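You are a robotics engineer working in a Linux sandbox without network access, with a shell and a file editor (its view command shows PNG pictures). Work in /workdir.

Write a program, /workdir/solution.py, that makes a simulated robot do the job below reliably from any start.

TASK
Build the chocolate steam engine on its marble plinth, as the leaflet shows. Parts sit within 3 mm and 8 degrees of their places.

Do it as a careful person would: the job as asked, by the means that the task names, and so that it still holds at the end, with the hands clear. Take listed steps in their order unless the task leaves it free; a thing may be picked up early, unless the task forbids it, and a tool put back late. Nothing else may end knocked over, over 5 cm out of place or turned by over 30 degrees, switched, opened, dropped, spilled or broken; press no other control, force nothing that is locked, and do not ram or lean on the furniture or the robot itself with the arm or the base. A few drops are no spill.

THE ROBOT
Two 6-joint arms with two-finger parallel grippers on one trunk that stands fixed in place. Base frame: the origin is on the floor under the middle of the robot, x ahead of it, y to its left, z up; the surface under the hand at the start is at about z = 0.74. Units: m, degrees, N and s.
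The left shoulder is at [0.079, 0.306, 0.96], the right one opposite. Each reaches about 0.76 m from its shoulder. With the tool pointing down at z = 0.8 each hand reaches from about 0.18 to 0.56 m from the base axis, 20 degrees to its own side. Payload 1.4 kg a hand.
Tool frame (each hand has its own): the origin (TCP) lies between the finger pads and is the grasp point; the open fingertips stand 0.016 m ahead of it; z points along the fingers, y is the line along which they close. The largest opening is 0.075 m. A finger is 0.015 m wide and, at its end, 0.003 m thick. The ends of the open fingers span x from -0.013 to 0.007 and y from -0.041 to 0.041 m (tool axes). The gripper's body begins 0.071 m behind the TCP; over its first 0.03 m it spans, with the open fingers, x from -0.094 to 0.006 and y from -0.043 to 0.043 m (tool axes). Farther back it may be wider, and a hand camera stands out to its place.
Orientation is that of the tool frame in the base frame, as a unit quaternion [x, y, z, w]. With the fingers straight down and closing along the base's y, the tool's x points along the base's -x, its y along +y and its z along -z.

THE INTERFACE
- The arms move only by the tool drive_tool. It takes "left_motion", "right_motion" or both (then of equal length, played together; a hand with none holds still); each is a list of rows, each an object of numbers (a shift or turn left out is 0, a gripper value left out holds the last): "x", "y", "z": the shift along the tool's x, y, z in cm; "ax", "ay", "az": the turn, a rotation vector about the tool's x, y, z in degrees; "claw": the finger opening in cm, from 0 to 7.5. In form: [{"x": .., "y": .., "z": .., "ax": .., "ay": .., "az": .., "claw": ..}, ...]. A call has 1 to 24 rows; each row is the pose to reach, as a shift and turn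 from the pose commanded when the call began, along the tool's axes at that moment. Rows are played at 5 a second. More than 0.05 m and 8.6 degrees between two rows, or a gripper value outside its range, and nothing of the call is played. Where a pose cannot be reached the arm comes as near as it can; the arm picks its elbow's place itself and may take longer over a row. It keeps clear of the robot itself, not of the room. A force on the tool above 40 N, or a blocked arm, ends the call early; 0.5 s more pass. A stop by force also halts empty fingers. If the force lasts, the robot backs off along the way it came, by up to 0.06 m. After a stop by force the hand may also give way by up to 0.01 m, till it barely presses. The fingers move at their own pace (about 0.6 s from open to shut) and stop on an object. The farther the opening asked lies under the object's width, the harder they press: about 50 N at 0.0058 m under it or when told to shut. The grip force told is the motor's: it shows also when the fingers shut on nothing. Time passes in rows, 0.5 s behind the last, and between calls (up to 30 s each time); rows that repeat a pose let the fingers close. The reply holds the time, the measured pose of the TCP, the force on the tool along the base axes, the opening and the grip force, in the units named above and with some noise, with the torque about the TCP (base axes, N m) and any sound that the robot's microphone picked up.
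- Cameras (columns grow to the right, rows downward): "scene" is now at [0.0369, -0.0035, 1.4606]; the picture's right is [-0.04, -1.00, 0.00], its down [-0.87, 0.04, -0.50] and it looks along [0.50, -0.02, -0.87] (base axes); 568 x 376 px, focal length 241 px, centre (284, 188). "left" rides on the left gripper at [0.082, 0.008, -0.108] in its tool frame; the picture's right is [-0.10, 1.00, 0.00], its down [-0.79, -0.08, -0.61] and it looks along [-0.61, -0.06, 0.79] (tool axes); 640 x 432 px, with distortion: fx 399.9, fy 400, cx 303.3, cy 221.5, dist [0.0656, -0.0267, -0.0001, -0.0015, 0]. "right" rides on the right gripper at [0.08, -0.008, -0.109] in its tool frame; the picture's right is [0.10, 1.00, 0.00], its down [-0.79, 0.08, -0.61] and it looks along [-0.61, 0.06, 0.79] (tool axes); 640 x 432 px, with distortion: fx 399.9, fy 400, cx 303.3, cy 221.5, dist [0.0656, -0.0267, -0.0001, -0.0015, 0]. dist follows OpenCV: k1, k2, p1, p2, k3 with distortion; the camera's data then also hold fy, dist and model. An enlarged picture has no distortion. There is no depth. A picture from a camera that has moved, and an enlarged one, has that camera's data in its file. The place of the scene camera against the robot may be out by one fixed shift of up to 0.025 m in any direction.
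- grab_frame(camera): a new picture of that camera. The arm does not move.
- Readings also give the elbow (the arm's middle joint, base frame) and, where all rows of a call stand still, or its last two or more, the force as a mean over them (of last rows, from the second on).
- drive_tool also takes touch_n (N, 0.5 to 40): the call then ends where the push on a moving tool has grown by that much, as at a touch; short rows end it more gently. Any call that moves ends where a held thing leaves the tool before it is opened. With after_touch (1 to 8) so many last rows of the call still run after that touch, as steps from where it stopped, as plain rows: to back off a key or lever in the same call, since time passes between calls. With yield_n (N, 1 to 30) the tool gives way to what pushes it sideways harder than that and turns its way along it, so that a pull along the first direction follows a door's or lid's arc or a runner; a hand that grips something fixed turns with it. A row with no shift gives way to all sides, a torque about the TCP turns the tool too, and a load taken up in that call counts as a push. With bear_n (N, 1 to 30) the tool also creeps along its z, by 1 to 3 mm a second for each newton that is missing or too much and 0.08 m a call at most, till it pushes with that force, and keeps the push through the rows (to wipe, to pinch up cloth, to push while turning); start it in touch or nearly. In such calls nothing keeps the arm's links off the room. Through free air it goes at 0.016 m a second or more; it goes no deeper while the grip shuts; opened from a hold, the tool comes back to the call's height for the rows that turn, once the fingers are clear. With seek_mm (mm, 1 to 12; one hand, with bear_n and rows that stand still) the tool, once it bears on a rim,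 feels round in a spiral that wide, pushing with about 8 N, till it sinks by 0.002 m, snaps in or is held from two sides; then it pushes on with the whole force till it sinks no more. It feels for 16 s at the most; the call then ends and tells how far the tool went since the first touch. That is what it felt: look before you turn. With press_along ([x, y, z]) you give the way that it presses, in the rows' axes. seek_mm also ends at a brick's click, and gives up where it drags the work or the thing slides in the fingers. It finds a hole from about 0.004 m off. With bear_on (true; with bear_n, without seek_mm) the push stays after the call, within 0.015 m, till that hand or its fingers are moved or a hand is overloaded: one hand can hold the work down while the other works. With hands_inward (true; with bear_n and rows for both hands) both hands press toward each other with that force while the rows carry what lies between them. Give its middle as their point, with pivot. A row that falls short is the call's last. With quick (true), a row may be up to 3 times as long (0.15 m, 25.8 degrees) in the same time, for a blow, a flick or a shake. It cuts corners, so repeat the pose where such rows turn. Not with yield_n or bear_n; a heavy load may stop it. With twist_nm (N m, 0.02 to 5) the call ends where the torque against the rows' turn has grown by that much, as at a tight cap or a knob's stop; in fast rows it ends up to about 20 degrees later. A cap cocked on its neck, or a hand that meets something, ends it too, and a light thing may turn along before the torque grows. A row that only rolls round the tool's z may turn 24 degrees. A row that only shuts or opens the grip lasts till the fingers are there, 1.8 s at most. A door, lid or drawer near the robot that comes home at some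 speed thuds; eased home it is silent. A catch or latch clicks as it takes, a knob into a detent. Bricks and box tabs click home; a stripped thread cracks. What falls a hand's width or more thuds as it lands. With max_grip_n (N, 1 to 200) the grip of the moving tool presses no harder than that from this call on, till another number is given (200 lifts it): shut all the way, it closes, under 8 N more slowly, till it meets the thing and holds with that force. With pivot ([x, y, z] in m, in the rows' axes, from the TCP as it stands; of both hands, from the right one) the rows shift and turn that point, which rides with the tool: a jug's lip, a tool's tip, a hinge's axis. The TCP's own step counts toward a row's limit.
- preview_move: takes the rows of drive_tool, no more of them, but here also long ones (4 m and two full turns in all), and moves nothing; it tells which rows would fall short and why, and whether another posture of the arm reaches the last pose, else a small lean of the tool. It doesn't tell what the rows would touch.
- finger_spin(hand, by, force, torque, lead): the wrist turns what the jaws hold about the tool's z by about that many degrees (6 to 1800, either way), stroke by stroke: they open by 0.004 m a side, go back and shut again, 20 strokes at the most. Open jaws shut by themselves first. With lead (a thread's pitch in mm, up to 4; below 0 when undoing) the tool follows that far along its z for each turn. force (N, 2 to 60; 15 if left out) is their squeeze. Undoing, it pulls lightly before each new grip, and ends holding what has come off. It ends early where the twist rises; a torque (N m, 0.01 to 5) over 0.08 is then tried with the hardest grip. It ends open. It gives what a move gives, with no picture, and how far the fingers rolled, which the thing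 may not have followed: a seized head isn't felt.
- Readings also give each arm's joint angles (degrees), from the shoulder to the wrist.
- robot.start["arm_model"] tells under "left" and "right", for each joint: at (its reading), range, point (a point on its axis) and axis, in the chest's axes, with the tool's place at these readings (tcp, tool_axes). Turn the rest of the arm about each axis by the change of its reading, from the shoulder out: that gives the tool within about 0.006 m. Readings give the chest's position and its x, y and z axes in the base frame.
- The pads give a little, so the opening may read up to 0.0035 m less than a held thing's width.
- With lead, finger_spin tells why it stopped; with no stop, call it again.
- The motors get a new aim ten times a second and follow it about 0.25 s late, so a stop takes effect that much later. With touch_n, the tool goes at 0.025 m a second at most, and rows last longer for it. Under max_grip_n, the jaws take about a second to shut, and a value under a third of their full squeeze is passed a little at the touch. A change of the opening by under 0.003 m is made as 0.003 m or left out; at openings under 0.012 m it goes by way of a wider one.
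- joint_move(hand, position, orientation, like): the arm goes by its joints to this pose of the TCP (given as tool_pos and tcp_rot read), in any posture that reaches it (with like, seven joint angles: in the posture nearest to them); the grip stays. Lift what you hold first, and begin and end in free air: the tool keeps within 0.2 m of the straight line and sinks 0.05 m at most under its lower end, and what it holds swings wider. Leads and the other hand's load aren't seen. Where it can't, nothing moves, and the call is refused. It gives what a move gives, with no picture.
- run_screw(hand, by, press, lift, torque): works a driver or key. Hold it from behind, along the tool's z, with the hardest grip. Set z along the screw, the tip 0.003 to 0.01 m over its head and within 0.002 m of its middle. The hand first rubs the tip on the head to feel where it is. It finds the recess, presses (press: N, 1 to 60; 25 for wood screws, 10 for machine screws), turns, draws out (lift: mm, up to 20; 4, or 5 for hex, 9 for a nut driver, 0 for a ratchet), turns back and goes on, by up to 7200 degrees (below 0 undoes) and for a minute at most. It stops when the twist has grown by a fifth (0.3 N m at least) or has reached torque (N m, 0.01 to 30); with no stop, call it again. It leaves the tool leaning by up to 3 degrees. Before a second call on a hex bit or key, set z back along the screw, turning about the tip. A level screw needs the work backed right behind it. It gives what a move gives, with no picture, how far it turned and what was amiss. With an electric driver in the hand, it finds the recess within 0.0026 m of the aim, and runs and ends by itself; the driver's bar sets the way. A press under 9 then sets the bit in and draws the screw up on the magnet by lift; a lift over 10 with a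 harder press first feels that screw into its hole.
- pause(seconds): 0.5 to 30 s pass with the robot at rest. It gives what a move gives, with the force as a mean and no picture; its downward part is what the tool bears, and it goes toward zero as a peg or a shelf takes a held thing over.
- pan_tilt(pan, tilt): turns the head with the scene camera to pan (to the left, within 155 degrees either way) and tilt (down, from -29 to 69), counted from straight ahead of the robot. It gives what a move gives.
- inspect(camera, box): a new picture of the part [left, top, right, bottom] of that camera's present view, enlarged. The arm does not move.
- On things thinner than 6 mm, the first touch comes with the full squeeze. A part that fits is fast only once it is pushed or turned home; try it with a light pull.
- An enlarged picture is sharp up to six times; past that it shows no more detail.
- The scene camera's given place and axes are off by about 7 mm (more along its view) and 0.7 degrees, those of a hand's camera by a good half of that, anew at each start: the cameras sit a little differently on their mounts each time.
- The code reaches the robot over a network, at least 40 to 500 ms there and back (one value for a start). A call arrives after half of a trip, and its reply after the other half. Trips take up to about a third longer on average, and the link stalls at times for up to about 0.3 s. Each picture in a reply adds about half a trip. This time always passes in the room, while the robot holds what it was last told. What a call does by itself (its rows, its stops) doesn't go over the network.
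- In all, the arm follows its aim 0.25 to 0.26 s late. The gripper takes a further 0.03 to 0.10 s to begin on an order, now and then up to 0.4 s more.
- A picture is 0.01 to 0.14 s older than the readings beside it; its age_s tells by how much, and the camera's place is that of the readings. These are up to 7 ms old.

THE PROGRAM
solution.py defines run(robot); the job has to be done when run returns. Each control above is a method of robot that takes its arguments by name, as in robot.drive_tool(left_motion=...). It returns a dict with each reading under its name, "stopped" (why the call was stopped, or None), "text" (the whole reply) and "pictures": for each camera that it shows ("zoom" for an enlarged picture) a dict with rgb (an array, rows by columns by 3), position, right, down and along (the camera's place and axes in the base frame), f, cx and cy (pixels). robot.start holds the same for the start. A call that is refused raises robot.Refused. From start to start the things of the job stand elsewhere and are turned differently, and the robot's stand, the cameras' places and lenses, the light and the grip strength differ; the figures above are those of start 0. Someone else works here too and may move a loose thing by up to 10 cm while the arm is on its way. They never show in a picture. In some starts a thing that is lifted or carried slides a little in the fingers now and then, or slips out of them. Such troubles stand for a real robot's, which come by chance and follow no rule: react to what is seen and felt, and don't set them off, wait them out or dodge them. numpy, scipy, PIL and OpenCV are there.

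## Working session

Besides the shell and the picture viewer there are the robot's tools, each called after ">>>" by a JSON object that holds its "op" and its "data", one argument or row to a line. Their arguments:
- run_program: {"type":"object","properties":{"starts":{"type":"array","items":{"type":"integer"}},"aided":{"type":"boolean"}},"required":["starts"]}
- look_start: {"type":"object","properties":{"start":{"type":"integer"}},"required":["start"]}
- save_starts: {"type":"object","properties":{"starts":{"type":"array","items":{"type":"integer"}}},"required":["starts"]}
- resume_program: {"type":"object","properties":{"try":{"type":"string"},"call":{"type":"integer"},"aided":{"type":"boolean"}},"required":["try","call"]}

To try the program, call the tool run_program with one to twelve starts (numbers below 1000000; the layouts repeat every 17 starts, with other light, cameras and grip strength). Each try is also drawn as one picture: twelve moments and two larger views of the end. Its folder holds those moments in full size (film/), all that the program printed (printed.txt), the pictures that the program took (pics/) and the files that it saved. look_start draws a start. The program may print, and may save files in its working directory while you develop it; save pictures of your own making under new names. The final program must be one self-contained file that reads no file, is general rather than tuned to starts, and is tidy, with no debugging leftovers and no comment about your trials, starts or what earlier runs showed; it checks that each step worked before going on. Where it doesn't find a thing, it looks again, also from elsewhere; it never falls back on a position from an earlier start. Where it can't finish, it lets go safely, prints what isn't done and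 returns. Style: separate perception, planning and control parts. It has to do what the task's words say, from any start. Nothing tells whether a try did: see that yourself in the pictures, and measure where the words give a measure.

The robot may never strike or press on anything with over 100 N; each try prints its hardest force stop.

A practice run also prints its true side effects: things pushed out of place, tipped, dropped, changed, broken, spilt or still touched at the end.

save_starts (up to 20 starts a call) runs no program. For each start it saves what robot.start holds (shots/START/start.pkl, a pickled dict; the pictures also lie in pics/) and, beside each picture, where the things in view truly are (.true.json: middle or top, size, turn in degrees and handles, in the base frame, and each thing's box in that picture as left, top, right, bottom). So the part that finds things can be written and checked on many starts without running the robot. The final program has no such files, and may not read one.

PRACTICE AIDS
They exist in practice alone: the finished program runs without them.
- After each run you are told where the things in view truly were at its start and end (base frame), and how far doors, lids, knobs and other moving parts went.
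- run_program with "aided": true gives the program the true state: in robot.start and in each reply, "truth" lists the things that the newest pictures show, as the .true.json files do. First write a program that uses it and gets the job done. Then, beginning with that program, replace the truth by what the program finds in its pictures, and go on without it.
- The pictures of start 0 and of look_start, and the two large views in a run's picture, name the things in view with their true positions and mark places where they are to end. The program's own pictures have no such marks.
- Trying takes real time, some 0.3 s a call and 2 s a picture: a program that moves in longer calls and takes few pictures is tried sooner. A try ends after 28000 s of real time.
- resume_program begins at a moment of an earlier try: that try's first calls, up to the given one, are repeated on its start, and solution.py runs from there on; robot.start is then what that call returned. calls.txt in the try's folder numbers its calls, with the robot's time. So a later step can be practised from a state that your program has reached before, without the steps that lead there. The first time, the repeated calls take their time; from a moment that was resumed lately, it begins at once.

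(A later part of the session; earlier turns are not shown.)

```bash
cd /workdir && cat src/10_geometry.py src/20_kinematics.py src/30_solids.py
```

```text
import functools
import itertools
from dataclasses import dataclass, field

import cv2
import numpy as np
from scipy.optimize import least_squares, linprog
from scipy.spatial.transform import Rotation

MM = 1e-3
DEG = np.pi / 180
X, Y, Z = np.eye(3)


# ======================================================================================
# Geometry
# ======================================================================================

def unit(v):
    v = np.asarray(v, float)
    return v / np.maximum(np.linalg.norm(v, axis=-1, keepdims=True), 1e-12)


def rot(vector):
    """Rotation matrix (or a stack of them) of a rotation vector."""
    return Rotation.from_rotvec(np.reshape(vector, (-1, 3))).as_matrix().reshape(np.shape(vector) + (3,))


def rotvec(R):
    return Rotation.from_matrix(np.reshape(R, (-1, 3, 3))).as_rotvec().reshape(np.shape(R)[:-1])


def pose(R=np.eye(3), p=(0, 0, 0)):
    """4 x 4 pose (or a stack of them) from rotation and position."""
    R, p = np.asarray(R, float), np.asarray(p, float)
    T = np.zeros(np.broadcast_shapes(R.shape[:-2], p.shape[:-1]) + (4, 4))
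    T[..., :3, :3], T[..., :3, 3], T[..., 3, 3] = R, p, 1
    return T


def shift(p):
    return pose(p=p)


def inv(T):
    Rt = np.swapaxes(T[..., :3, :3], -1, -2)
    return pose(Rt, -(Rt @ T[..., :3, 3:])[..., 0])


def apply(T, points):
    return np.asarray(points) @ np.swapaxes(T[..., :3, :3], -1, -2) + (T[:3, 3] if T.ndim == 2 else T[..., None, :3, 3])


def step_pose(d):
    """Pose of a small step: three shifts and a rotation vector."""
    return pose(rot(d[..., 3:]), d[..., :3])


def pose_step(T):
    return np.concatenate([T[..., :3, 3], rotvec(T[..., :3, :3])], -1)


def turn_between(a, b):
    """The smallest rotation that takes direction a to direction b."""
    a, b = unit(a), unit(b)
    axis = np.cross(a, b)
    if np.linalg.norm(axis) < 1e-9 and a @ b < 0:
        axis = np.cross(a, X if abs(a[0]) < 0.9 else Y) * 1e-9
    return rot(unit(axis) * np.arctan2(np.linalg.norm(axis), a @ b))


def angle_between(a, b):
    return np.arccos(np.clip(np.sum(unit(a) * unit(b), -1), -1, 1))


def pose_gap(A, B):
    """Distance and angle between two poses."""
    d = pose_step(inv(A) @ B)
    return np.linalg.norm(d[..., :3], axis=-1), np.linalg.norm(d[..., 3:], axis=-1)


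def blend(A, B, share):
    """Poses on the straight way from A to B."""
    share = np.asarray(share, float)[..., None]
    turn = rotvec(A[:3, :3].T @ B[:3, :3])
    return pose(A[:3, :3] @ rot(share * turn), A[:3, 3] + share * (B[:3, 3] - A[:3, 3]))


# ======================================================================================
# Arm kinematics
# ======================================================================================

SIDES = ("left", "right")
ARM_BASE = {"left": np.array([0.06, 0.3, 0.96]), "right": np.array([0.06, -0.3, 0.96])}
SHOULDER_OUT, UPPER_ARM, FOREARM, WRIST_LINK = 0.02, 0.264, np.array([0.245, 0, 0.06]), 0.074
WRIST_TO_TCP = np.array([0.044, 0, 0.1663])
TOOL_AT_ZERO = np.array([[0, 0, 1], [0, 1, 0], [-1, 0, 0]], float)
# base yaw, shoulder, elbow, wrist pitch, wrist yaw, roll
JOINT_LOW = np.array([-140, -88, -90, -88, -88, -118]) * DEG
JOINT_HIGH = np.array([140, 118, 175, 88, 88, 118]) * DEG


def within_limits(q, margin):
    """The nearest joint angles that keep this margin from the limits, and a wider one from a straight elbow."""
    return np.clip(q, np.where(np.arange(6) == 2, 15 * DEG + 3 * margin, JOINT_LOW + margin), JOINT_HIGH - margin)


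def arm_chain(side, q):
    """Shoulder, elbow, wrist and hand centre (..., 4, 3) and the tool pose at joint angles q."""
    q = np.asarray(q, float)
    shape = q.shape[:-1]
    q = q.reshape(-1, 6)
    base = rot(q[:, :1] * Z)
    upper = base @ rot(q[:, 1:2] * Y)
    fore = upper @ rot((q[:, 2:3] - np.pi / 2) * Y)
    link = fore @ rot(q[:, 3:4] * Y)
    tool = link @ rot(q[:, 4:5] * Z) @ rot(q[:, 5:6] * X) @ TOOL_AT_ZERO
    steps = [ARM_BASE[side] + base @ X * SHOULDER_OUT, upper @ Z * UPPER_ARM, fore @ FOREARM, link @ X * WRIST_LINK]
    points = np.cumsum(np.stack(steps, 1), 1)
    return points.reshape(shape + (4, 3)), pose(tool, points[:, 3] + tool @ WRIST_TO_TCP).reshape(shape + (4, 4))


def forward(side, q):
    return arm_chain(side, q)[1]


def inverse(side, T):
    """Joint angles (elbow up) for tool poses, and the room left to the nearest limit (negative: out of reach).

    Each millimetre left to the arm's full stretch counts as a degree of room.
    """
    shape = T.shape[:-2]
    T = T.reshape(-1, 4, 4)
    centre = T[:, :3, 3] - T[:, :3, :3] @ WRIST_TO_TCP - ARM_BASE[side]
    yaw = np.arctan2(centre[:, 1], centre[:, 0])
    M = rot(-yaw[:, None] * Z) @ T[:, :3, :3] @ TOOL_AT_ZERO.T
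    pitch = np.arctan2(-M[:, 2, 0], M[:, 0, 0])
    out = np.hypot(centre[:, 0], centre[:, 1]) - SHOULDER_OUT - WRIST_LINK * np.cos(pitch)
    up = centre[:, 2] + WRIST_LINK * np.sin(pitch)
    fore, crank = np.linalg.norm(FOREARM), np.arctan2(FOREARM[2], FOREARM[0])
    cos_bend = (out ** 2 + up ** 2 - UPPER_ARM ** 2 - fore ** 2) / (2 * UPPER_ARM * fore)
    bend = np.arccos(np.clip(cos_bend, -1, np.cos(4 * DEG)))
    shoulder = np.arctan2(out, up) - np.arctan2(fore * np.sin(bend), UPPER_ARM + fore * np.cos(bend))
    elbow = bend + crank
    wrist = (pitch - shoulder - elbow + 1.5 * np.pi) % (2 * np.pi) - np.pi
    q = np.stack([yaw, shoulder, elbow, wrist, np.arcsin(np.clip(M[:, 1, 0], -1, 1)),
                  np.arctan2(-M[:, 1, 2], M[:, 1, 1])], -1)
    stretch_left = (UPPER_ARM + fore - np.hypot(out, up)) / MM * DEG
    room = np.minimum(np.minimum(q - JOINT_LOW, JOINT_HIGH - q).min(-1), stretch_left)
    return q.reshape(shape + (6,)), room.reshape(shape)


# ======================================================================================
# Solid models: unions of convex pieces
# ======================================================================================

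TABLE, WHITE, DARK, MILK, RED, CREAM, GOLD, YELLOW, GREY, UNKNOWN = range(10)


class Piece:
    """A convex solid through a stack of rings of equally many corners (given in mm)."""

    def __init__(self, rings, material):
        rings = np.asarray(rings, float) * MM
        levels, n = rings.shape[:2]
        self.rings, self.material = rings, material
        self.corners = rings.reshape(-1, 3)
        self.low, self.high = self.corners.min(0), self.corners.max(0)
        self.centre = (self.low + self.high) / 2
        self.radius = np.linalg.norm(self.corners - self.centre, axis=1).max()
        after = np.roll(rings, -1, 1)
        sides = np.cross(after[1:] - rings[:-1], rings[1:] - after[:-1]).reshape(-1, 3)
        caps = np.cross(rings[[0, -1]], after[[0, -1]]).sum(1)
        anchors = np.vstack([rings[:-1].reshape(-1, 3), rings[[0, -1], 0]])
        normals = unit(np.vstack([sides, caps]))
        self.normals = normals * np.sign(np.sum(normals * (anchors - self.corners.mean(0)), 1))[:, None]
        self.offsets = (self.corners @ self.normals.T).max(0)
        corner = np.arange(levels * n).reshape(levels, n)
        face = np.vstack([np.full(n, len(sides)), corner[:-1], np.full(n, len(sides) + 1)])
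        around = np.stack([corner, np.roll(corner, -1, 1), face[:-1], face[1:]], -1)
        along = np.stack([corner[:-1], corner[1:], corner[:-1], np.roll(corner[:-1], 1, 1)], -1)
        edges = np.vstack([around.reshape(-1, 4), along.reshape(-1, 4)])
        self.edge_ends, self.edge_normals = self.corners[edges[:, :2]], self.normals[edges[:, 2:]]


def rectangle(x, y, z, inset=0.0):
    (x0, x1), (y0, y1) = [(a + inset, b - inset) for a, b in (x, y)]
    return [(x0, y0, z), (x1, y0, z), (x1, y1, z), (x0, y1, z)]


def span(middle, size):
    return middle - size / 2, middle + size / 2


def block(x, y, z, material, bevel=0.0):
    """A box over three ranges, its top edges bevelled."""
    rings = [rectangle(x, y, z[0]), rectangle(x, y, z[1] - bevel)]
    return Piece(rings + [rectangle(x, y, z[1], bevel)] * (bevel > 0), material)


def along_axis(points, axis):
    """Points given as (u, v, height), with the height laid along axis 0, 1 or 2."""
    return np.roll(points, axis + 1, -1)


def prism(outline, ends, axis, material):
    return Piece(along_axis([[(u, v, h) for u, v in outline] for h in ends], axis), material)


def turned(profile, material, at=(0, 0, 0), axis=2, n=24):
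    """A solid of revolution through (height, radius) pairs."""
    angle = np.arange(n) * 2 * np.pi / n
    rings = [np.stack([r * np.cos(angle), r * np.sin(angle), np.full(n, h)], 1) for h, r in profile]
    return Piece(along_axis(rings, axis) + np.array(at), material)


class Shape:
    """A rigid union of convex pieces; a round one has a spin axis through its origin."""

    def __init__(self, pieces, spin_axis=None):
        self.pieces, self.spin_axis = pieces, spin_axis
        self.corners = np.vstack([p.corners for p in pieces])
        self.low, self.high = self.corners.min(0), self.corners.max(0)
        self.centre = (self.low + self.high) / 2
        self.radius = np.linalg.norm(self.corners - self.centre, axis=1).max()
        self.centres, self.radii = np.array([p.centre for p in pieces]), np.array([p.radius for p in pieces])
        self.edge_ends = np.vstack([p.edge_ends for p in pieces])
        self.edge_normals = np.vstack([p.edge_normals for p in pieces])
        self.edge_sharp = np.sum(self.edge_normals[:, 0] * self.edge_normals[:, 1], 1) < np.cos(40 * DEG)

    def cast(self, origin, rays, hits, owner):
        """Enter into hits where these unit rays (in the shape's frame) meet the shape first."""
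        towards = self.centres - origin
        reach = np.sqrt(np.maximum(np.sum(towards ** 2, 1) - self.radii ** 2, 0))
        near = towards @ rays.T >= np.where(reach > 0, reach, -np.inf)[:, None]
        for k in np.flatnonzero(near.any(1)):
            piece, index = self.pieces[k], np.flatnonzero(near[k])
            gap = piece.offsets - piece.normals @ origin
            front = gap < 0
            if not front.any():
                continue
            nearness = (piece.normals / np.where(np.abs(gap) < 1e-9, 1e-9, gap)[:, None]) @ rays[index].T
            entry = nearness[front].min(0)
            met = (entry > nearness[~front].max(0)) & (entry > hits.nearness[index])
            index = index[met]
            hits.nearness[index], hits.material[index], hits.owner[index] = entry[met], piece.material, owner
            hits.normal[index] = piece.normals[front][nearness[front][:, met].argmin(0)]

    def distance(self, points, far):
        """Signed distance of points from the shape, never overstated, and cut off at far (one value a point)."""
        result = np.array(far, float)
        near = np.flatnonzero(np.maximum(self.low - points, points - self.high).max(1) < far)
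        for piece in self.pieces if len(near) else ():
            to_box = np.maximum(piece.low - points[near], points[near] - piece.high)
            to_box = np.linalg.norm(np.maximum(to_box, 0), axis=1) + np.minimum(to_box.max(1), 0)
            close = to_box < result[near]
            index = near[close]
            to_faces = (points[index] @ piece.normals.T - piece.offsets).max(1, initial=-1.0)
            result[index] = np.minimum(result[index], np.maximum(to_faces, to_box[close]))
        return result

    @functools.cache
    def surface_points(self, spacing):
        """Points about that far apart along the shape's edges."""
        share = np.linspace(0, 1, int(2 * self.radius / spacing) + 2)[:, None, None]
        points = (self.edge_ends[:, 0] * share + self.edge_ends[:, 1] * (1 - share)).reshape(-1, 3)
        return points[np.unique(np.round(points / spacing), axis=0, return_index=True)[1]]


def spread_of(shift_sd, turn_sd):
    """Covariance of a pose step from its standard deviations (one or three for each)."""
    return np.diag(np.concatenate([np.broadcast_to(shift_sd, 3), np.broadcast_to(turn_sd, 3)]) ** 2)


def spread_seen_from(T, spread):
    """The covariance of a frame's steps, as that of the steps of a pose T which rides in that frame."""
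    back = inv(T)
    transfer = np.kron(np.eye(2), back[:3, :3])
    transfer[:3, 3:] = np.cross(back[:3, 3], back[:3, :3].T).T
    return transfer @ spread @ transfer.T


@dataclass(eq=False)
class Body:
    """A pose with, unless it is a camera's, a shape; spread is the pose's covariance in its own axes."""
    pose: np.ndarray
    shape: Shape = None
    spread: np.ndarray = None

    @property
    def centre(self):
        return apply(self.pose, self.shape.centre)

    @property
    def corners(self):
        return apply(self.pose, self.shape.corners)


def merged_shape(bodies):
    """The shape of these bodies together, in the frame of the first."""
    return Shape([Piece(apply(inv(bodies[0].pose) @ body.pose, piece.rings) / MM, piece.material)
                  for body in bodies for piece in body.shape.pieces])


class Hits:
    """What a bundle of rays meets: one over the distance, material, index of the body and surface normal."""

    def __init__(self, origin, rays, bodies):
        n = len(rays)
        self.nearness, self.normal = np.zeros(n), np.zeros((n, 3))
        self.material, self.owner = np.full(n, UNKNOWN), np.full(n, -1)
        for index, body in enumerate(bodies):
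            R = body.pose[:3, :3]
            body.shape.cast((origin - body.pose[:3, 3]) @ R, rays @ R, self, index)
```

```bash
cd /workdir && cat src/40_catalogue.py
```

```text
# ======================================================================================
# Catalogue: the parts, where the leaflet puts them, and the hand
# (lengths in mm; x runs from the engine's front to its rear, z is up)
# ======================================================================================

TABLE_Z, BOARD_HEIGHT = 0.74, 6 * MM
BOTH = (-1, 1)


def peg(x, foot, top, radius):
    return turned([(foot, radius), (top - 1.6, radius), (top, radius - 1.6)], CREAM, (x, 0, 0), n=16)


def mirrored(side, a, b):
    return sorted((side * a, side * b))


def plinth_shape():
    pieces = [block(span(0, 250), span(0, 109.8), (0, 17.8), WHITE), block((108.8, 118.1), span(0, 59.3), (26, 40), RED)]
    pieces += [block(span(30.17 * (k - 3.5), 11.4), span(0, 80), (17.8, 20.8), MILK) for k in range(8)]
    pieces += [block(span(0, 236.2), span(22.6 * s, 7.4), (20.8, 24.9), DARK) for s in BOTH]
    for x in (slot + 8.4 * s for slot in AXLES for s in BOTH):
        outline = [(17.8, x - 3.15), (43.2, x - 3.15), (46.9, x), (43.2, x + 3.15), (17.8, x + 3.15)]
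        pieces.append(prism(outline, span(0, 34.5), 1, DARK))
    for x in (-32.3, 26):
        pieces += [block(span(x, 15.7), span(0, 27.7), (17.8, 61), DARK), peg(x, 61, 69, 4.3)]
    return Shape(pieces)


def wheelset_shape():
    pieces = [turned([(-18.8, 4.3), (18.8, 4.3)], DARK, axis=1, n=16)]
    for s in BOTH:
        pieces += [turned([(18.8 * s, 17), (25.2 * s, 17)], RED, axis=1, n=32),
                   turned([(25.2 * s, 4.9), (25.6 * s, 4.9)], GOLD, axis=1, n=12)]
    return Shape(pieces, Y)


def footplate_shape():
    pads = [((-67.7, -40.5), span(0, 22.3)), ((-20.4, 6.8), span(0, 22.3)), ((26.4, 37), (8, 19.65)),
            ((37, 59.4), span(0, 39.3)), ((71, 95.1), span(0, 45.3))]
    pieces = [block((-98.8, 101), span(0, 54), (0, 8.9), DARK), block((-101.1, -98.8), span(0, 54), (0, 8.9), RED),
              peg(-89.6, 8.9, 18, 3.7)]
    return Shape(pieces + [block(x, y, (8.9, 15.1), CREAM, bevel=1.5) for x, y in pads])


def boiler_shape():
    axis = dict(at=(0, 0, 26.3), axis=0, n=32)
    pieces = [turned([(-46, 19.7), (-44.8, 20.95), (44.8, 20.95), (46, 19.7)], MILK, **axis),
              turned([(-46.9, 16.9), (-45, 16.9)], DARK, **axis), block((-42.3, 41.2), span(0, 30.8), (0, 11.5), MILK)]
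    pieces += [turned([(x - 1.55, 21.25), (x + 1.55, 21.25)], GOLD, **axis) for x in (-18, 12.2, 41.3)]
    for x in BOILER_PEGS:
        pieces += [turned([(40, 9.5), (48, 9.5)], MILK, (x, 0, 0), n=16), peg(x, 48, 57, 3.7)]
    return Shape(pieces)


def walls(length, width, thickness, heights, material):
    x, y = length / 2, width / 2
    return [piece for s in BOTH for piece in (block(mirrored(s, x - thickness, x), (-y, y), heights, material),
                                              block((-x, x), mirrored(s, y - thickness, y), heights, material))]


def cab_shape():
    pieces = walls(42.2, 48.2, 3.75, (0, 29.9), RED) + walls(42.2, 48.2, 3.75, (47.3, 56), RED)
    for s, t in itertools.product(BOTH, BOTH):
        pieces += [block(mirrored(s, 17.35, 21.1), mirrored(t, 14.4, 24.1), (29.9, 47.3), RED),
                   block(mirrored(s, 12.4, 21.1), mirrored(t, 20.35, 24.1), (29.9, 47.3), RED)]
    return Shape(pieces)


def bunker_shape():
    return Shape(walls(32.1, 53.1, 3.25, (0, 24), MILK) + [block(span(0, 31), span(0, 52), (7, 13), MILK),
                                                             block(span(0, 31), span(0, 2.4), (13, 19.4), MILK)])


def roof_shape():
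    arch = [(-27, 5.8), (27, 5.8), (27, 11), (15.3, 15.8), (0, 17.9), (-15.3, 15.8), (-27, 11)]
    return Shape([prism(arch, span(0, 48), 0, CREAM), block(span(0, 33), span(0, 38.8), (0, 5.8), CREAM)])


def leaflet_shape():
    return Shape([prism([(0, 0), (267, 154), (267, 157), (0, 3)], span(0, 432), 1, WHITE)])


def turns_about(axis, count):
    return pose(rot(np.arange(count)[:, None] * 2 * np.pi / count * axis))


@dataclass(eq=False)
class Kind:
    """A sort of part. A pinch is (point, closing axis, width, cost).

    It can be put down with any of downs pointing down, and may also come to lie with one of perches so.
    """
    name: str
    shape: Shape
    symmetries: np.ndarray
    downs: list
    pinches: list
    grip_n: float = 10
    weight_n: float = 0.1
    enough_support: float = 0.6
    perches: tuple = ()

    def nearest_twin(self, T, other):
        """Of the poses in which the part looks as it does at T, the one that is turned least from the other."""
        twins, axis = T @ self.symmetries, self.shape.spin_axis
        twin = twins[pose_gap(twins, other)[1].argmin()]
        if axis is None:
            return twin
        return pose(turn_between(other[:3, :3] @ axis, twin[:3, :3] @ axis) @ other[:3, :3], twin[:3, 3])

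    def misfit(self, T, goal):
        """How far the part's middle at T is from where it is at the goal, and how far it is visibly turned."""
        offset = apply(T, self.shape.centre) - apply(goal, self.shape.centre)
        return offset, pose_gap(self.nearest_twin(T, goal), goal)[1]

    def rests(self, downs, step):
        """For each way down, its poses of rest over the origin of a level floor, at distinct headings a step apart."""
        for down in downs:
            R = turn_between(down, -Z)
            middle = R @ self.shape.centre
            rest = pose(R, [-middle[0], -middle[1], -(self.shape.corners @ R[2]).min()])
            keeps_level = np.sum(self.symmetries[:, :3, :3] @ R[2] @ R[2] > 0.999)
            yield pose(rot(np.arange(0, 2 * np.pi / keeps_level - 1e-6, step)[:, None] * Z)) @ rest


def both_ways(pinches):
    return [(point, s * axis, width, cost) for point, axis, width, cost in pinches for s in BOTH]


def round_peg(point, width, cost):
    return [(point, axis, width, cost) for axis in turns_about(Z, 12)[:6, :3, 1]]


def box_pinches(length, width, heights):
    """Across the middle of a box at these (height, cost), and near its upper corners."""
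    top = max(heights)[0] + 2
    return ([((0, 0, z), axis, size, cost) for axis, size in ((X, length), (Y, width)) for z, cost in heights]
            + [((s * (length / 2 - 6), 0, top), Y, width, 2) for s in BOTH]
            + [((0, s * (width / 2 - 6), top), X, length, 2) for s in BOTH])


def round_kind(name, profiles, material, downs, pinches, slants=(), grip_n=8):
    """A turned part. A pinch is (height, width, cost); slants are the angles from upright at which it may perch."""
    return Kind(name, Shape([turned(profile, material) for profile in profiles], Z), turns_about(Z, 24), downs,
                [((0, 0, height), Y, width, cost) for height, width, cost in pinches], grip_n,
                perches=[rot(slant * DEG * Y) @ -Z for slant in slants])


AXLES, BOILER_PEGS = (-56.2, -8.1, 56.2), (-32.5, -2.35, 26.85)
ONCE, TWICE = turns_about(Z, 1), turns_about(Z, 2)
LEAFLET = Kind("leaflet", leaflet_shape(), ONCE, [-Z], [], enough_support=0.3)
BOARD = Kind("board", Shape([block(span(0, 270), span(0, 250), (0, 6), WHITE)]), TWICE, [-Z], [])
PLINTH = Kind("plinth", plinth_shape(), ONCE, [-Z], [])
WHEELSET = Kind("wheelset", wheelset_shape(), (TWICE[:, None] @ turns_about(Y, 24)).reshape(-1, 4, 4), [-Z, Y],
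                [((0, 0, 0), Y, 51.2, 0), ((0, 21.8, 0), X, 34, 1), ((0, 0, 0), X, 8.4, 1)])
FOOTPLATE = Kind("footplate", footplate_shape(), ONCE, [-Z, Z, Y, -Y], both_ways(
    [((2 + x, 0, 6), Y, 54, (x / 18) ** 2) for x in (0, -15, 15, -30, 30, -60, 60)]
    + [((-6.8, 0, 12.6), X, 27.2, 4), ((0, 0, 12.6), Y, 22.3, 4)]), 25, 1.4)
BOILER = Kind("boiler", boiler_shape(), ONCE, [-Z, X, -X, (0, 1, -0.26), (0, -1, -0.26)], both_ways(
    [((x, 0, 26.3), Y, 42, (x / 14) ** 2) for x in (0, -12, 12, -28, 28)]
    + [((0, 0, 26.3), rot(a * DEG * X) @ Y, 42, (a / 20) ** 2) for a in (-30, -15, 15, 30)]
    + [((-2.3, 0, 28.4), Z, 56.9, 3)] + round_peg((-2.3, 0, 52), 7.3, 5)), 25, 0.9)
CAB = Kind("cab", cab_shape(), TWICE, [-Z, Z, X, Y], box_pinches(42.2, 48.2, [(10, 0.5), (26, 0), (50, 0.5)])
           + [((s * 11, 22.2, 52), t * Y, 3.8, 4) for s in BOTH for t in BOTH]
           + [((19.2, s * 14, 52), t * X, 3.8, 4) for s in BOTH for t in BOTH], 12, 0.3)
BUNKER = Kind("bunker", bunker_shape(), TWICE, [-Z, Z, X, Y], box_pinches(32.1, 53.1, [(12, 0), (18, 0.3)]), 12, 0.2)
ROOF = Kind("roof", roof_shape(), TWICE, [-Z, Z, X],
            [((0, y, z), X, 48, (y / 12) ** 2) for y, z in ((0, 12.5), (-12, 12), (12, 12), (-20, 11), (20, 11))]
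            + [((x, 0, 9), Y, 54, 1 + (x / 14) ** 2) for x in (0, -18, 18)], 12, 0.25)
FUNNEL = round_kind("funnel", [[(0, 8.9), (22, 8.9)], [(22, 8.9), (31.5, 12.65), (37.1, 13.05)]], DARK,
                    [-Z, Z, (1, 0, -0.125)], [(33, 25.8, 0), (12, 17.8, 0)])
STEAM_DOME = round_kind("steam dome", [[(0, 11.5), (12.75, 11.5), (18.1, 9.5), (20.65, 6.3), (22, 1.8)]], GOLD,
                        [-Z, X], [(8, 23, 0), (11, 23, 1)], (110, 141, 165))
SAND_DOME = round_kind("sand dome", [[(0, 9), (13.1, 9), (17, 5.1)]], CREAM, [-Z, Z, X], [(8, 18, 0), (11, 18, 1)], (135,))
LAMP = round_kind("lamp", [[(0, 8), (15.8, 8), (21, 4.05)]], YELLOW, [-Z, Z, X], [(10, 16, 0), (13.5, 16, 0.7)], (127,))
TRUFFLE = round_kind("truffle", [[(0, 8.3), (2, 9.9), (15.5, 9.9), (21, 7.6), (22.7, 5.5), (24, 2.4)]], DARK, [-Z, X],
                     [(12, 20, 0), (16, 20, 0.3)], (113, 141, 180), 5)


@dataclass(eq=False)
class Seat:
    """Where a part goes on its carrier, and how far above that it first meets what guides it.

    slides are heights from which it may go home by itself where the fingers have no room; play is its room sideways.
    """
    kind: Kind
    carrier: Kind
    place: tuple
    entry: float
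    slides: tuple = ()
    play: float = 1.2


STEPS = [[Seat(WHEELSET, PLINTH, (x, 0, 42), 20) for x in AXLES],
         [Seat(FOOTPLATE, PLINTH, (-4.1, 0, 61), 8)],
         [Seat(BOILER, FOOTPLATE, (-29.85, 0, 8.9), 6.5)],
         [Seat(BUNKER, FOOTPLATE, (83.1, 0, 8.9), 6.5), Seat(CAB, FOOTPLATE, (43, 0, 8.9), 6.5)],
         [Seat(LAMP, FOOTPLATE, (-89.6, 0, 8.9), 9.1, (4, 7))]
         + [Seat(kind, BOILER, (x, 0, 48), 9, (5,)) for kind, x in zip((FUNNEL, STEAM_DOME, SAND_DOME), BOILER_PEGS)],
         [Seat(TRUFFLE, BUNKER, (0, 12.3 * s, 13), 11, (3, 6, 9), 3) for s in BOTH],
         [Seat(ROOF, CAB, (0, 0, 50.2), 6)]]
SEATS = [seat for step in STEPS for seat in step]


@dataclass(eq=False)
class Thing(Body):
    """A body of a known kind; seat is where it sits on the engine, if it does."""
    kind: Kind = None
    seat: Seat = None

    def at(self, T, spread=None):
        return Thing(T, self.shape, spread, self.kind)


# Sections of a finger across the tool's z: z, least and greatest x, inner and outer face from the pad
FINGER = np.array([(16, -1, 4.4, 0, 2.9), (13, -6.9, 6, 0, 2.7), (0, -18.3, 6, 0, 5), (-10, -26.4, 6, 0.4, 6.7),
                   (-16, -31.4, 6, 0.7, 8.4), (-22, -36.1, 6, 0.9, 11.1), (-35, -52.4, 6, 2.8, 16.5),
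                   (-46, -94, 6, 3, 26), (-62, -94, 6, 3.5, 28)])
CAMERA_MOUNTS = {"left": ((80, 7.8, -108.5), (-0.098, 0.995, 0), (-0.609, -0.0595, 0.791)),
                 "right": ((80, -7.8, -109.5), (0.098, 0.995, 0), (-0.609, 0.0595, 0.791))}


def camera_pose(position, right, along):
    along = unit(along)
    down = unit(np.cross(along, right))
    return pose(np.stack([np.cross(down, along), down, along], 1), position)


def nominal_mount(side):
    position, right, along = CAMERA_MOUNTS[side]
    return camera_pose(np.array(position) * MM, right, along)


def finger_shapes(gap):
    """The tips, and the roots with the palm, of the two fingers at that opening (in m), in the tool frame."""
    tips, roots = [], [block((-95, 8), span(0, 140), (-85, -58), GREY)]
    for s in BOTH:
        rings = [rectangle((x0, x1), mirrored(s, gap / MM / 2 + inner, gap / MM / 2 + outer), z)
                 for z, x0, x1, inner, outer in FINGER]
        for k in range(len(rings) - 1):
            (tips if k < 6 else roots).append(Piece(rings[k:k + 2], GREY))
    return Shape(tips), Shape(roots)


def hand_balls(gap):
    """Balls (x, y, z, radius) that fill the hand at that opening (in m), with some spare away from the fingertips."""
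    balls = []
    for z in (14.6, 12, 8, 4, 0, -5, -10, -16, -24, -35, -48):
        x0, x1, inner, outer = [np.interp(-z, -FINGER[:, 0], column) for column in FINGER.T[1:]]
        radius = (outer - inner) / 2
        for x in np.linspace(x0 + radius, x1 - radius, int((x1 - x0) / max(4.5, 1.6 * radius)) + 1):
            balls += [(x, s * (gap / MM / 2 + inner + radius), z, radius) for s in BOTH]
    half = max(34, gap / MM / 2 + 20)
    balls += [(x, y, -73, 16) for x in np.linspace(-84, -5, 5) for y in np.linspace(-half, half, 6)]
    balls += [(-44, 0, z, 34) for z in (-105, -130, -155)] + [(-44, 0, -185, 50)]
    balls += [(x, 0, -122, 9) for x in (0, 18, 36, 54, 70)]
    for side in SIDES:
        corners = np.array(list(itertools.product(BOTH, BOTH, BOTH))) * 7 - 13 * Z
        balls += [(*corner, 7) for corner in apply(nominal_mount(side), corners * MM) / MM]
    return np.array(balls) * MM


TRUNK = Body(np.eye(4), Shape([block((-300, 175), span(0, 850), (500, 900), GREY)]
                              + [turned([(900, 70), (1030, 70)], GREY, (60, y, 0), n=12) for y in (-300, 300)]
                              + [turned([(900, 60), (1500, 60)], GREY, n=12)]))
```

```bash
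cd /workdir && cat src/60_grasping.py src/62_paths.py
```

```text
# ======================================================================================
# Planning: grasps, and chains of them from where a part lies to its seat
# ======================================================================================

HOVER, LIFT = 45 * MM, 35 * MM
SPARE_TO_TAKE, SPARE_TO_LEAVE = 10 * MM, 5 * MM
WIDEST, PAD = 75 * MM, 8 * MM * Z
REGRASP_COST = 4.0
HAND_CORNERS = np.array([(x, y, z) for y in (-1, 1) for x, y, z in (
    (4, 5 * y, 15), (-6, 5 * y, 13), (-18, 5 * y, 0), (-95, 45 * y, -62), (6, 45 * y, -62), (90, 18 * y, -103))]) * MM


def clearance(poses, balls, bodies, far, table=True):
    """For each pose, the least distance (at most far) of the balls that ride on it from the bodies and the table."""
    points = apply(poses, balls[:, :3])
    room = np.minimum(points[..., 2] - TABLE_Z - balls[:, 3] if table else np.full(points.shape[:-1], far), far)
    limit = np.broadcast_to(far + balls[:, 3], room.shape).ravel()
    flat = points.reshape(-1, 3)
    low, high = flat.min(0) - limit.max(), flat.max(0) + limit.max()
    for body in bodies:
        corners = body.corners
        if (corners.max(0) > low).all() and (corners.min(0) < high).all():
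            distance = body.shape.distance(apply(inv(body.pose), flat), limit)
            room = np.minimum(room, distance.reshape(room.shape) - balls[:, 3])
    return room.min(-1)


def part_balls(shape):
    points = shape.surface_points(max(5 * MM, shape.radius / 9))
    return np.column_stack([points, np.zeros(len(points))])


def way_out(tools):
    """The direction in which open fingers come to a part and leave it."""
    return unit(Z - tools[..., :3, 2])


def moved(T, by):
    return shift(by) @ T


def drawn_back(tools, distance):
    return moved(tools, distance * way_out(tools))


@dataclass(eq=False)
class Grasp:
    """The tool's pose in the part's frame; askew is how the part turns, in the tool frame, as the fingers close."""
    tool: np.ndarray
    width: float
    cost: float
    askew: np.ndarray = field(default_factory=lambda: np.eye(4))
    spare: float = SPARE_TO_TAKE

    @property
    def opening(self):
        return min(self.width + self.spare, WIDEST)


@functools.cache
def grasps_of(kind, step, depths=((13, 1.0), (9, 0.3), (4, 0.0), (-2, 0.0))):
    """All ways, step apart, to pinch a part so that only the pads touch it; depths are (mm ahead of the TCP, cost)."""
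    grasps = []
    for point, axis, width, cost in kind.pinches:
        across = unit(np.cross(axis, Z if abs(axis[2]) < 0.7 else Y))
        around = rot(np.arange(0, 2 * np.pi - 1e-6, step)[:, None] * axis) @ np.stack([across, axis, np.cross(across, axis)], 1)
        for depth, shallow in depths:
            tools = pose(around, np.array(point) * MM) @ shift(np.array([0.3 * (13 - depth) - 1, 0, -depth]) * MM)
            room = clearance(tools, hand_balls(width * MM), [Body(np.eye(4), kind.shape)], 1 * MM, table=False)
            grasps += [Grasp(tool, width * MM, cost + shallow) for tool in tools[room > -0.8 * MM]]
    return grasps


def above_table(tools):
    """A quick test of whether the fingertips, the hand's body and its camera stay above the table."""
    return (tools[..., 2, :3] @ HAND_CORNERS.T).min(-1) + tools[..., 2, 3] > TABLE_Z


def reaching_grasps(thing, models, most=400):
    """For a part at the edge of reach: fingertip pinches in fine steps, which may also come at it askew."""
    grasps = grasps_of(thing.kind, 3 * DEG, ((12.5, 1.0),))
    turns = np.array([(a, 0, b) for a in range(-30, 31, 10) for b in range(-30, 31, 10) if np.hypot(a, b) < 33]) * DEG
    askew = shift(12.5 * MM * Z) @ pose(rot(turns)) @ shift(-12.5 * MM * Z)
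    square = thing.pose @ thing.kind.symmetries[:, None] @ np.array([g.tool for g in grasps])
    s, g = np.nonzero(square[..., 2, 2] < -0.1)
    tools = square[s, g, None] @ askew
    room = np.max([inverse(m.side, moved(tools, -m.state[m.SHIFT]))[1] for m in models], 0) / DEG
    fees = np.array([grasp.cost for grasp in grasps])[g, None] + (np.linalg.norm(turns, axis=1) / (12 * DEG)) ** 2
    worth = np.where((room > -3) & above_table(tools), fees + 6 * np.maximum(1 - room / 15, 0) ** 2, np.inf)
    best = np.full((len(grasps), len(turns)), np.inf)
    np.minimum.at(best, g, worth)
    chosen = np.argsort(best, axis=None)[:min(most, np.isfinite(best).sum())]
    return [Grasp(grasps[k].tool, grasps[k].width, grasps[k].cost + (np.linalg.norm(turns[a]) / (12 * DEG)) ** 2, askew[a],
                  SPARE_TO_TAKE + 0.7 * min(grasps[k].width, 40 * MM) * np.linalg.norm(turns[a]))
            for k, a in zip(*np.unravel_index(chosen, best.shape))]


def posture_cost(q, room, tools):
    """Upright hands with room at all joints work best."""
    tilt = np.arccos(np.clip(-tools[..., 2, 2], -1, 1))
    return (tilt / (45 * DEG)) ** 2 + (q[..., 4] / (55 * DEG)) ** 4 + 2 * np.maximum(1 - room / (15 * DEG), 0) ** 2


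def crowding(room, wanted, least):
    return np.where(room > least, ((wanted - room) / (2.5 * MM)) ** 2, np.inf)


class Station:
    """A pose at which the part is taken or left, with the cost of each arm, grasp and symmetry there.

    The costs begin as low estimates; check works out the real ones of those that matter.
    """

    def __init__(self, planner, T, fee=0.0, seat=None, source=False):
        self.planner, self.pose, self.fee, self.seat, self.source = planner, T, fee, seat, source
        grasps, symmetries = planner.grasps, planner.kind.symmetries
        self.cost = np.full((len(SIDES), len(grasps), len(symmetries)), np.inf, np.float32)
        self.checked = np.zeros(self.cost.shape, bool)
        frames = planner.taking if source else planner.holding
        downward = np.einsum("sj,gj->gs", (T @ symmetries)[:, 2, :3], frames[:, :3, 2]) < -0.15
        g, s = np.nonzero(downward)
        tools = self.tools(g, s)
        high = above_table(tools)
        g, s, tools = g[high], s[high], tools[high]
        for arm, model in enumerate(planner.models):
            q, room = inverse(model.side, moved(tools, -model.state[model.SHIFT]))
            fine = (room > -8 * DEG) & (np.abs(q[:, 4]) < 75 * DEG)
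            self.cost[arm, g[fine], s[fine]] = 0.9 * posture_cost(q, room + 8 * DEG, tools)[fine]
        self.best, self.batch = self.cost.min(-1), 12

    def tools(self, g, s):
        frames = self.planner.taking if self.source else self.planner.holding
        return self.pose @ self.planner.kind.symmetries[s] @ frames[g]

    def check(self, arm, priority):
        """Work out the real costs of the most promising unchecked choices of that arm."""
        order = np.where(self.checked[arm], np.inf, self.cost[arm] + priority[:, None])
        self.batch = min(2 * self.batch, 200)
        chosen = np.argsort(order, axis=None)[:self.batch]
        g, s = np.unravel_index(chosen[np.isfinite(order.ravel()[chosen])], order.shape)
        self.cost[arm, g, s] = np.maximum(self.real_costs(arm, g, self.tools(g, s)), self.cost[arm, g, s])
        self.checked[arm, g, s], self.best = True, self.cost.min(-1)

    def real_costs(self, arm, g, tools):
        """What it costs that arm to come to these tool poses with these grasps, and to go away again."""
        planner, way = self.planner, way_out(tools)
        sweep = np.stack([moved(tools, by) for by in (0 * way, 0.2 * HOVER * way, 0.5 * HOVER * way, HOVER * way,
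                                                      0.4 * LIFT * Z, LIFT * Z)])
        q, room = planner.models[arm].joints(sweep[[0, 3, 5]], 1)
        cost = posture_cost(q[0], room.min(0), tools)
        cost[(room.min(0) < 2 * DEG) | (np.abs(q[..., 4]).max(0) > 70 * DEG)] = np.inf
        openings = np.round([planner.grasps[k].width + SPARE_TO_LEAVE if not self.source else planner.grasps[k].opening
                             for k in g], 3)
        for opening in np.unique(openings[np.isfinite(cost)]):
            these, balls = np.flatnonzero((openings == opening) & np.isfinite(cost)), hand_balls(opening)
            floor = clearance(sweep[0, these], balls, planner.boards, 3 * MM)
            cost[these] += crowding(floor, 3 * MM, 0.3 * MM)
            for poses, bodies, wanted, least in ((sweep[:1], planner.obstacles, 5 * MM, planner.least_room),
                                                 (sweep[:4], [Body(self.pose, planner.kind.shape)], 1.5 * MM, 0.7 * MM),
                                                 (sweep, planner.obstacles, 3 * MM, planner.least_room)):
                these = these[np.isfinite(cost[these])]
                if len(these):
                    cost[these] += crowding(clearance(poses[:, these], balls, bodies, wanted, False).min(0), wanted, least)
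        cost[[planner.is_barred(arm, tool) for tool in tools]] = np.inf
        return cost

    def choice(self, arm, g):
        """The best symmetry for that arm and grasp."""
        return int(self.cost[arm, g].argmin())


@dataclass(eq=False)
class Transfer:
    """One carry of a part: the arm, its grasp, the tool's pose to take it, and the part's pose where it is left."""
    side: str
    grasp: Grasp
    symmetry: np.ndarray
    goal: np.ndarray
    seat: Seat
    cost: float

    def taking(self, thing):
        return thing.pose @ self.symmetry @ self.grasp.tool @ self.grasp.askew

    def grip(self, thing, tool):
        """The part's pose in the tool frame once the fingers, closing at that pose, have squared and centred it."""
        planned = self.symmetry @ self.grasp.tool
        found = inv(tool) @ thing.pose @ planned
        squared = shift(PAD) @ pose(turn_between(found[:3, 1], Y)) @ shift(-PAD) @ found
        return moved(squared, -squared[1, 3] * Y) @ inv(planned)


class TransferPlanner:
    """Finds the cheapest chain of carries, by way of free places on the table, and gives the first of them."""

    def __init__(self, scene, models, thing, seats, barred=(), favoured=None):
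        self.scene, self.models, self.thing, self.kind, self.seats = scene, models, thing, thing.kind, seats
        self.boards = [t for t in scene.things if t.kind is BOARD]
        self.obstacles = [t for t in scene.without(thing) if t.kind is not BOARD] + [TRUNK]
        self.least_room = 0.3 * MM
        self.barred = barred
        self.arm_fee = np.array([[0.0 if favoured in (None, side) else 0.4] for side in SIDES])

    def is_barred(self, arm, tool):
        """Whether this arm has failed at nearly this pose before."""
        gaps = [pose_gap(tool, T) for side, T in self.barred if side == SIDES[arm]]
        return any(distance < 8 * MM and angle < 20 * DEG for distance, angle in gaps)

    def _use(self, grasps):
        self.grasps = grasps
        self.holding = np.array([g.tool for g in grasps])
        self.taking = np.array([g.tool @ g.askew for g in grasps])
        self.fees = np.array([g.cost for g in grasps])

    def _table_stations(self, rests):
        """For each pose of rest and each region of the table, the place with the most room round the part."""
        balls = part_balls(self.kind.shape)
        boards, others = self.boards, self.obstacles
        x, y = np.meshgrid(np.linspace(0.29, 0.62, 12), np.linspace(-0.5, 0.5, 36))
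        places = np.stack([x, y, 0 * x], -1).reshape(6, 6, 3, 4, 3).swapaxes(1, 2).reshape(18, 24, 3)
        places[..., 2] = floor_height(places, boards)
        stations = []
        for rest in rests:
            poses = moved(rest, places)
            outline = apply(poses, self.kind.shape.centre + 1.3 * (balls[::3, :3] - self.kind.shape.centre))
            flat = (floor_height(outline, boards) == places[..., 2:]).all(-1) & (outline[..., 0].min(-1) > 0.23)
            room = np.zeros(flat.shape)
            room[flat] = clearance(poses[flat], balls[::3], others, 50 * MM, False)
            fees = 2 * (1 - room / (50 * MM)) ** 2 + 0.5 * (places[..., 2] > TABLE_Z) + 2 * (rest[2, 2] < 0.9)
            fees[room < 15 * MM] = np.inf
            stations += [Station(self, poses[region, k], fees[region, k] + REGRASP_COST)
                         for region, k in enumerate(fees.argmin(1)) if np.isfinite(fees[region, k])]
        return stations

    def _cheapest(self, start, stations):
        """The cheapest chain by the present costs, as (station, arm, grasp, cost of the rest of the chain by grasp)."""
        best = np.array([station.best for station in stations])
        fees = np.array([station.fee for station in stations])[:, None, None]
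        is_seat = np.array([station.seat is not None for station in stations])
        leaving = [np.where(is_seat[:, None, None], best + fees, np.inf)]
        for _ in range(0 if is_seat.all() else 3):
            onward = (best + self.fees + leaving[-1].min(0)).min((1, 2), keepdims=True)
            leaving.append(best + fees + np.where(is_seat[:, None, None], 0, onward))
        chain, here, taking = [], None, start + self.arm_fee
        for options in reversed(leaving):
            total = taking + self.fees + options
            k, arm, g = np.unravel_index(total.argmin(), total.shape)
            chain.append((here, stations[k], arm, g, total[k, arm, g], (self.fees + options[k])[arm],
                          (self.fees + taking)[arm]))
            here, taking = stations[k], best[k]
            if here.seat:
                break
        return chain

    def _solve(self, source, start, stations):
        for _ in range(300):
            chain = self._cheapest(source.best if source else start, stations)
            if not np.isfinite(chain[0][4]):
                return None
            unchecked = [(station, arm, priority) for origin, goal, arm, g, _, after, before in chain
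                         for station, priority in ((origin or source, after), (goal, before))
                         if station and not station.checked[arm, g, station.choice(arm, g)]]
            if not unchecked:
                _, goal, arm, g, cost = chain[0][:5]
                symmetries = self.kind.symmetries
                return Transfer(SIDES[arm], self.grasps[g], symmetries[source.choice(arm, g) if source else 0],
                                goal.pose @ symmetries[goal.choice(arm, g)], goal.seat, float(cost))
            for station, arm, priority in unchecked:
                station.check(arm, priority)
        return None

    def allows(self, transfer):
        """Whether the part, as it lies now, can still be taken as that carry has it."""
        self._use([transfer.grasp])
        source = Station(self, self.thing.pose, source=True)
        return source.real_costs(SIDES.index(transfer.side), [0], transfer.taking(self.thing)[None])[0] < transfer.cost + 3

    def plan(self, in_hand=None):
        """The first carry, or None. in_hand is the (side, grasp) that already holds the part."""
        self.least_room = -0.7 * MM if in_hand else 0.3 * MM
        rests = list(self.kind.rests(self.kind.downs, 30 * DEG))
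        stages = [(15, False, [], REGRASP_COST + 2), (15, False, rests[:1], 14), (5, not in_hand, rests[:1], 40),
                  (15, False, rests, np.inf)]
        plans = []
        for step, reaching, rests, good_enough in stages:
            self._use(([in_hand[1]] if in_hand else []) + grasps_of(self.kind, step * DEG)
                      + (reaching_grasps(self.thing, self.models) if reaching else []))
            source = None if in_hand else Station(self, self.thing.pose, source=True)
            start = np.full((len(SIDES), len(self.grasps)), np.inf)
            if in_hand:
                start[SIDES.index(in_hand[0]), 0] = 0
            stations = [Station(self, moved(self.scene.seat_pose(seat), height * MM * Z), (height / 5) ** 2, seat)
                        for seat in self.seats for height in (0, *seat.slides)]
            stations += self._table_stations(np.concatenate(rests)) if rests else []
            plans += filter(None, [self._solve(source, start, stations)])
            if plans and min(p.cost for p in plans) < good_enough:
                break
        return min(plans, key=lambda p: p.cost, default=None)


# ======================================================================================
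# Planning: free ways for an arm, and places to look from
# ======================================================================================

def parked(side):
    """Joint angles at which the arm is beside the table, out of the other's way and the scene camera's."""
    return np.array([80 if side == "left" else -80, -10, 112, 70, 0, 0]) * DEG


def joint_line(vias, step=1.5 * DEG):
    parts = [np.linspace(a, b, int(np.abs(b - a).max() / step) + 2)[1:] for a, b in zip(vias, vias[1:])]
    return np.vstack([vias[0]] + parts)


def free_way(model, start, goal, balls, obstacles, margin):
    """Joint readings from start to goal, as low as keeps the balls on the tool that margin clear; None if none does.

    Near both ends the way may be as close to things as the ends themselves are.
    """
    ends = model.tool(np.array([start, goal]))
    at_ends = np.minimum(clearance(ends, balls, obstacles, margin), margin) - 1 * MM
    radial = unit((ends[:, :3, 3] - ARM_BASE[model.side]) * (1, 1, 0))
    best, best_slack = None, -margin / 2
    for level, inward in itertools.product(TABLE_Z + np.array([0, 90, 130, 170, 220, 280]) * MM, (0, 0.06, 0.14)):
        raised = moved(ends, np.maximum(level - ends[:, 2, 3:], 0) * Z - inward * radial)
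        vias = within_limits(model.joints(raised, 1)[0], 3 * DEG) if level > TABLE_Z or inward else []
        way = joint_line([start, *vias, goal])
        tools = model.tool(way)
        from_ends = np.linalg.norm(tools[:, None, :3, 3] - ends[:, :3, 3], axis=-1)
        needed = np.minimum((at_ends + 0.2 * from_ends).min(1), margin)
        slack = (clearance(tools, balls, obstacles, margin) - needed).min()
        if slack >= 0:
            return way
        if slack > best_slack:
            best, best_slack = way, slack
    return best


def clear_above(model, tool, balls, obstacles):
    """Joint readings that put the tool just high enough over that pose to be well clear, or as high as it reaches."""
    raised = moved(tool, (LIFT + np.arange(5)[:, None] * 12 * MM) * Z)
    q, room = model.joints(raised)
    reached = max(np.cumprod(room > 3 * DEG).sum(), 1)
    return q[clearance(raised[:reached], balls, obstacles, 14 * MM).argmax()]


def viewpoints(model, target, distance, obstacles, count, margin, blockers=()):
    """Joint readings at which the hand camera has the target above the fingers and not behind the blockers.

    They are as unlike each other, and the readings of the last look, as may be.
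    """
    outward = np.arctan2(*(target - ARM_BASE[model.side])[1::-1])
    swing, tilt, roll = np.reshape(np.meshgrid(np.arange(-45, 46, 15), np.arange(-15, 61, 15), np.arange(-105, 106, 15)),
                                   (3, -1, 1)) * DEG
    R = rot((outward + swing) * Z) @ rot((np.pi / 2 - tilt) * Y) @ rot(roll * X) @ TOOL_AT_ZERO
    tools = pose(R, target - R @ apply(model.mount, distance * unit([0, -0.25, 1])))
    q, room = model.joints(tools, 1)
    sights = unit((tools @ model.mount)[:, :3, 3] - target)
    fine = np.flatnonzero((room > 10 * DEG) & (np.abs(q[:, 4]) < 50 * DEG) & (sights[:, 2] > 0.35))
    if len(fine):
        fine = fine[clearance(tools[fine], hand_balls(WIDEST)[::3], obstacles, margin) >= margin - 1e-9]
    if not len(fine):
        return []
    q, sights = q[fine], sights[fine]
    lines = shift(target + np.linspace(15 * MM, 120 * MM, 12)[:, None, None] * sights)
    worth = 2 * sights[:, 2] - 3 * (clearance(lines, np.zeros((1, 4)), blockers, 4 * MM, False).min(0) < 3 * MM)
    last_sight = unit((model.tool(model.last_q) @ model.mount)[:3, 3] - target)
    traits, chosen = np.hstack([q, 3 * sights]), [np.r_[model.last_q, 3 * last_sight]]
    for _ in range(count):
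        novelty = np.linalg.norm(traits[:, None] - chosen, axis=-1).min(1)
        chosen.append(traits[np.argmax(np.minimum(novelty, 2.5) + worth - 0.1 * np.abs(q[:, 4:]).sum(1))])
    return [trait[:6] for trait in chosen[1:]]
```

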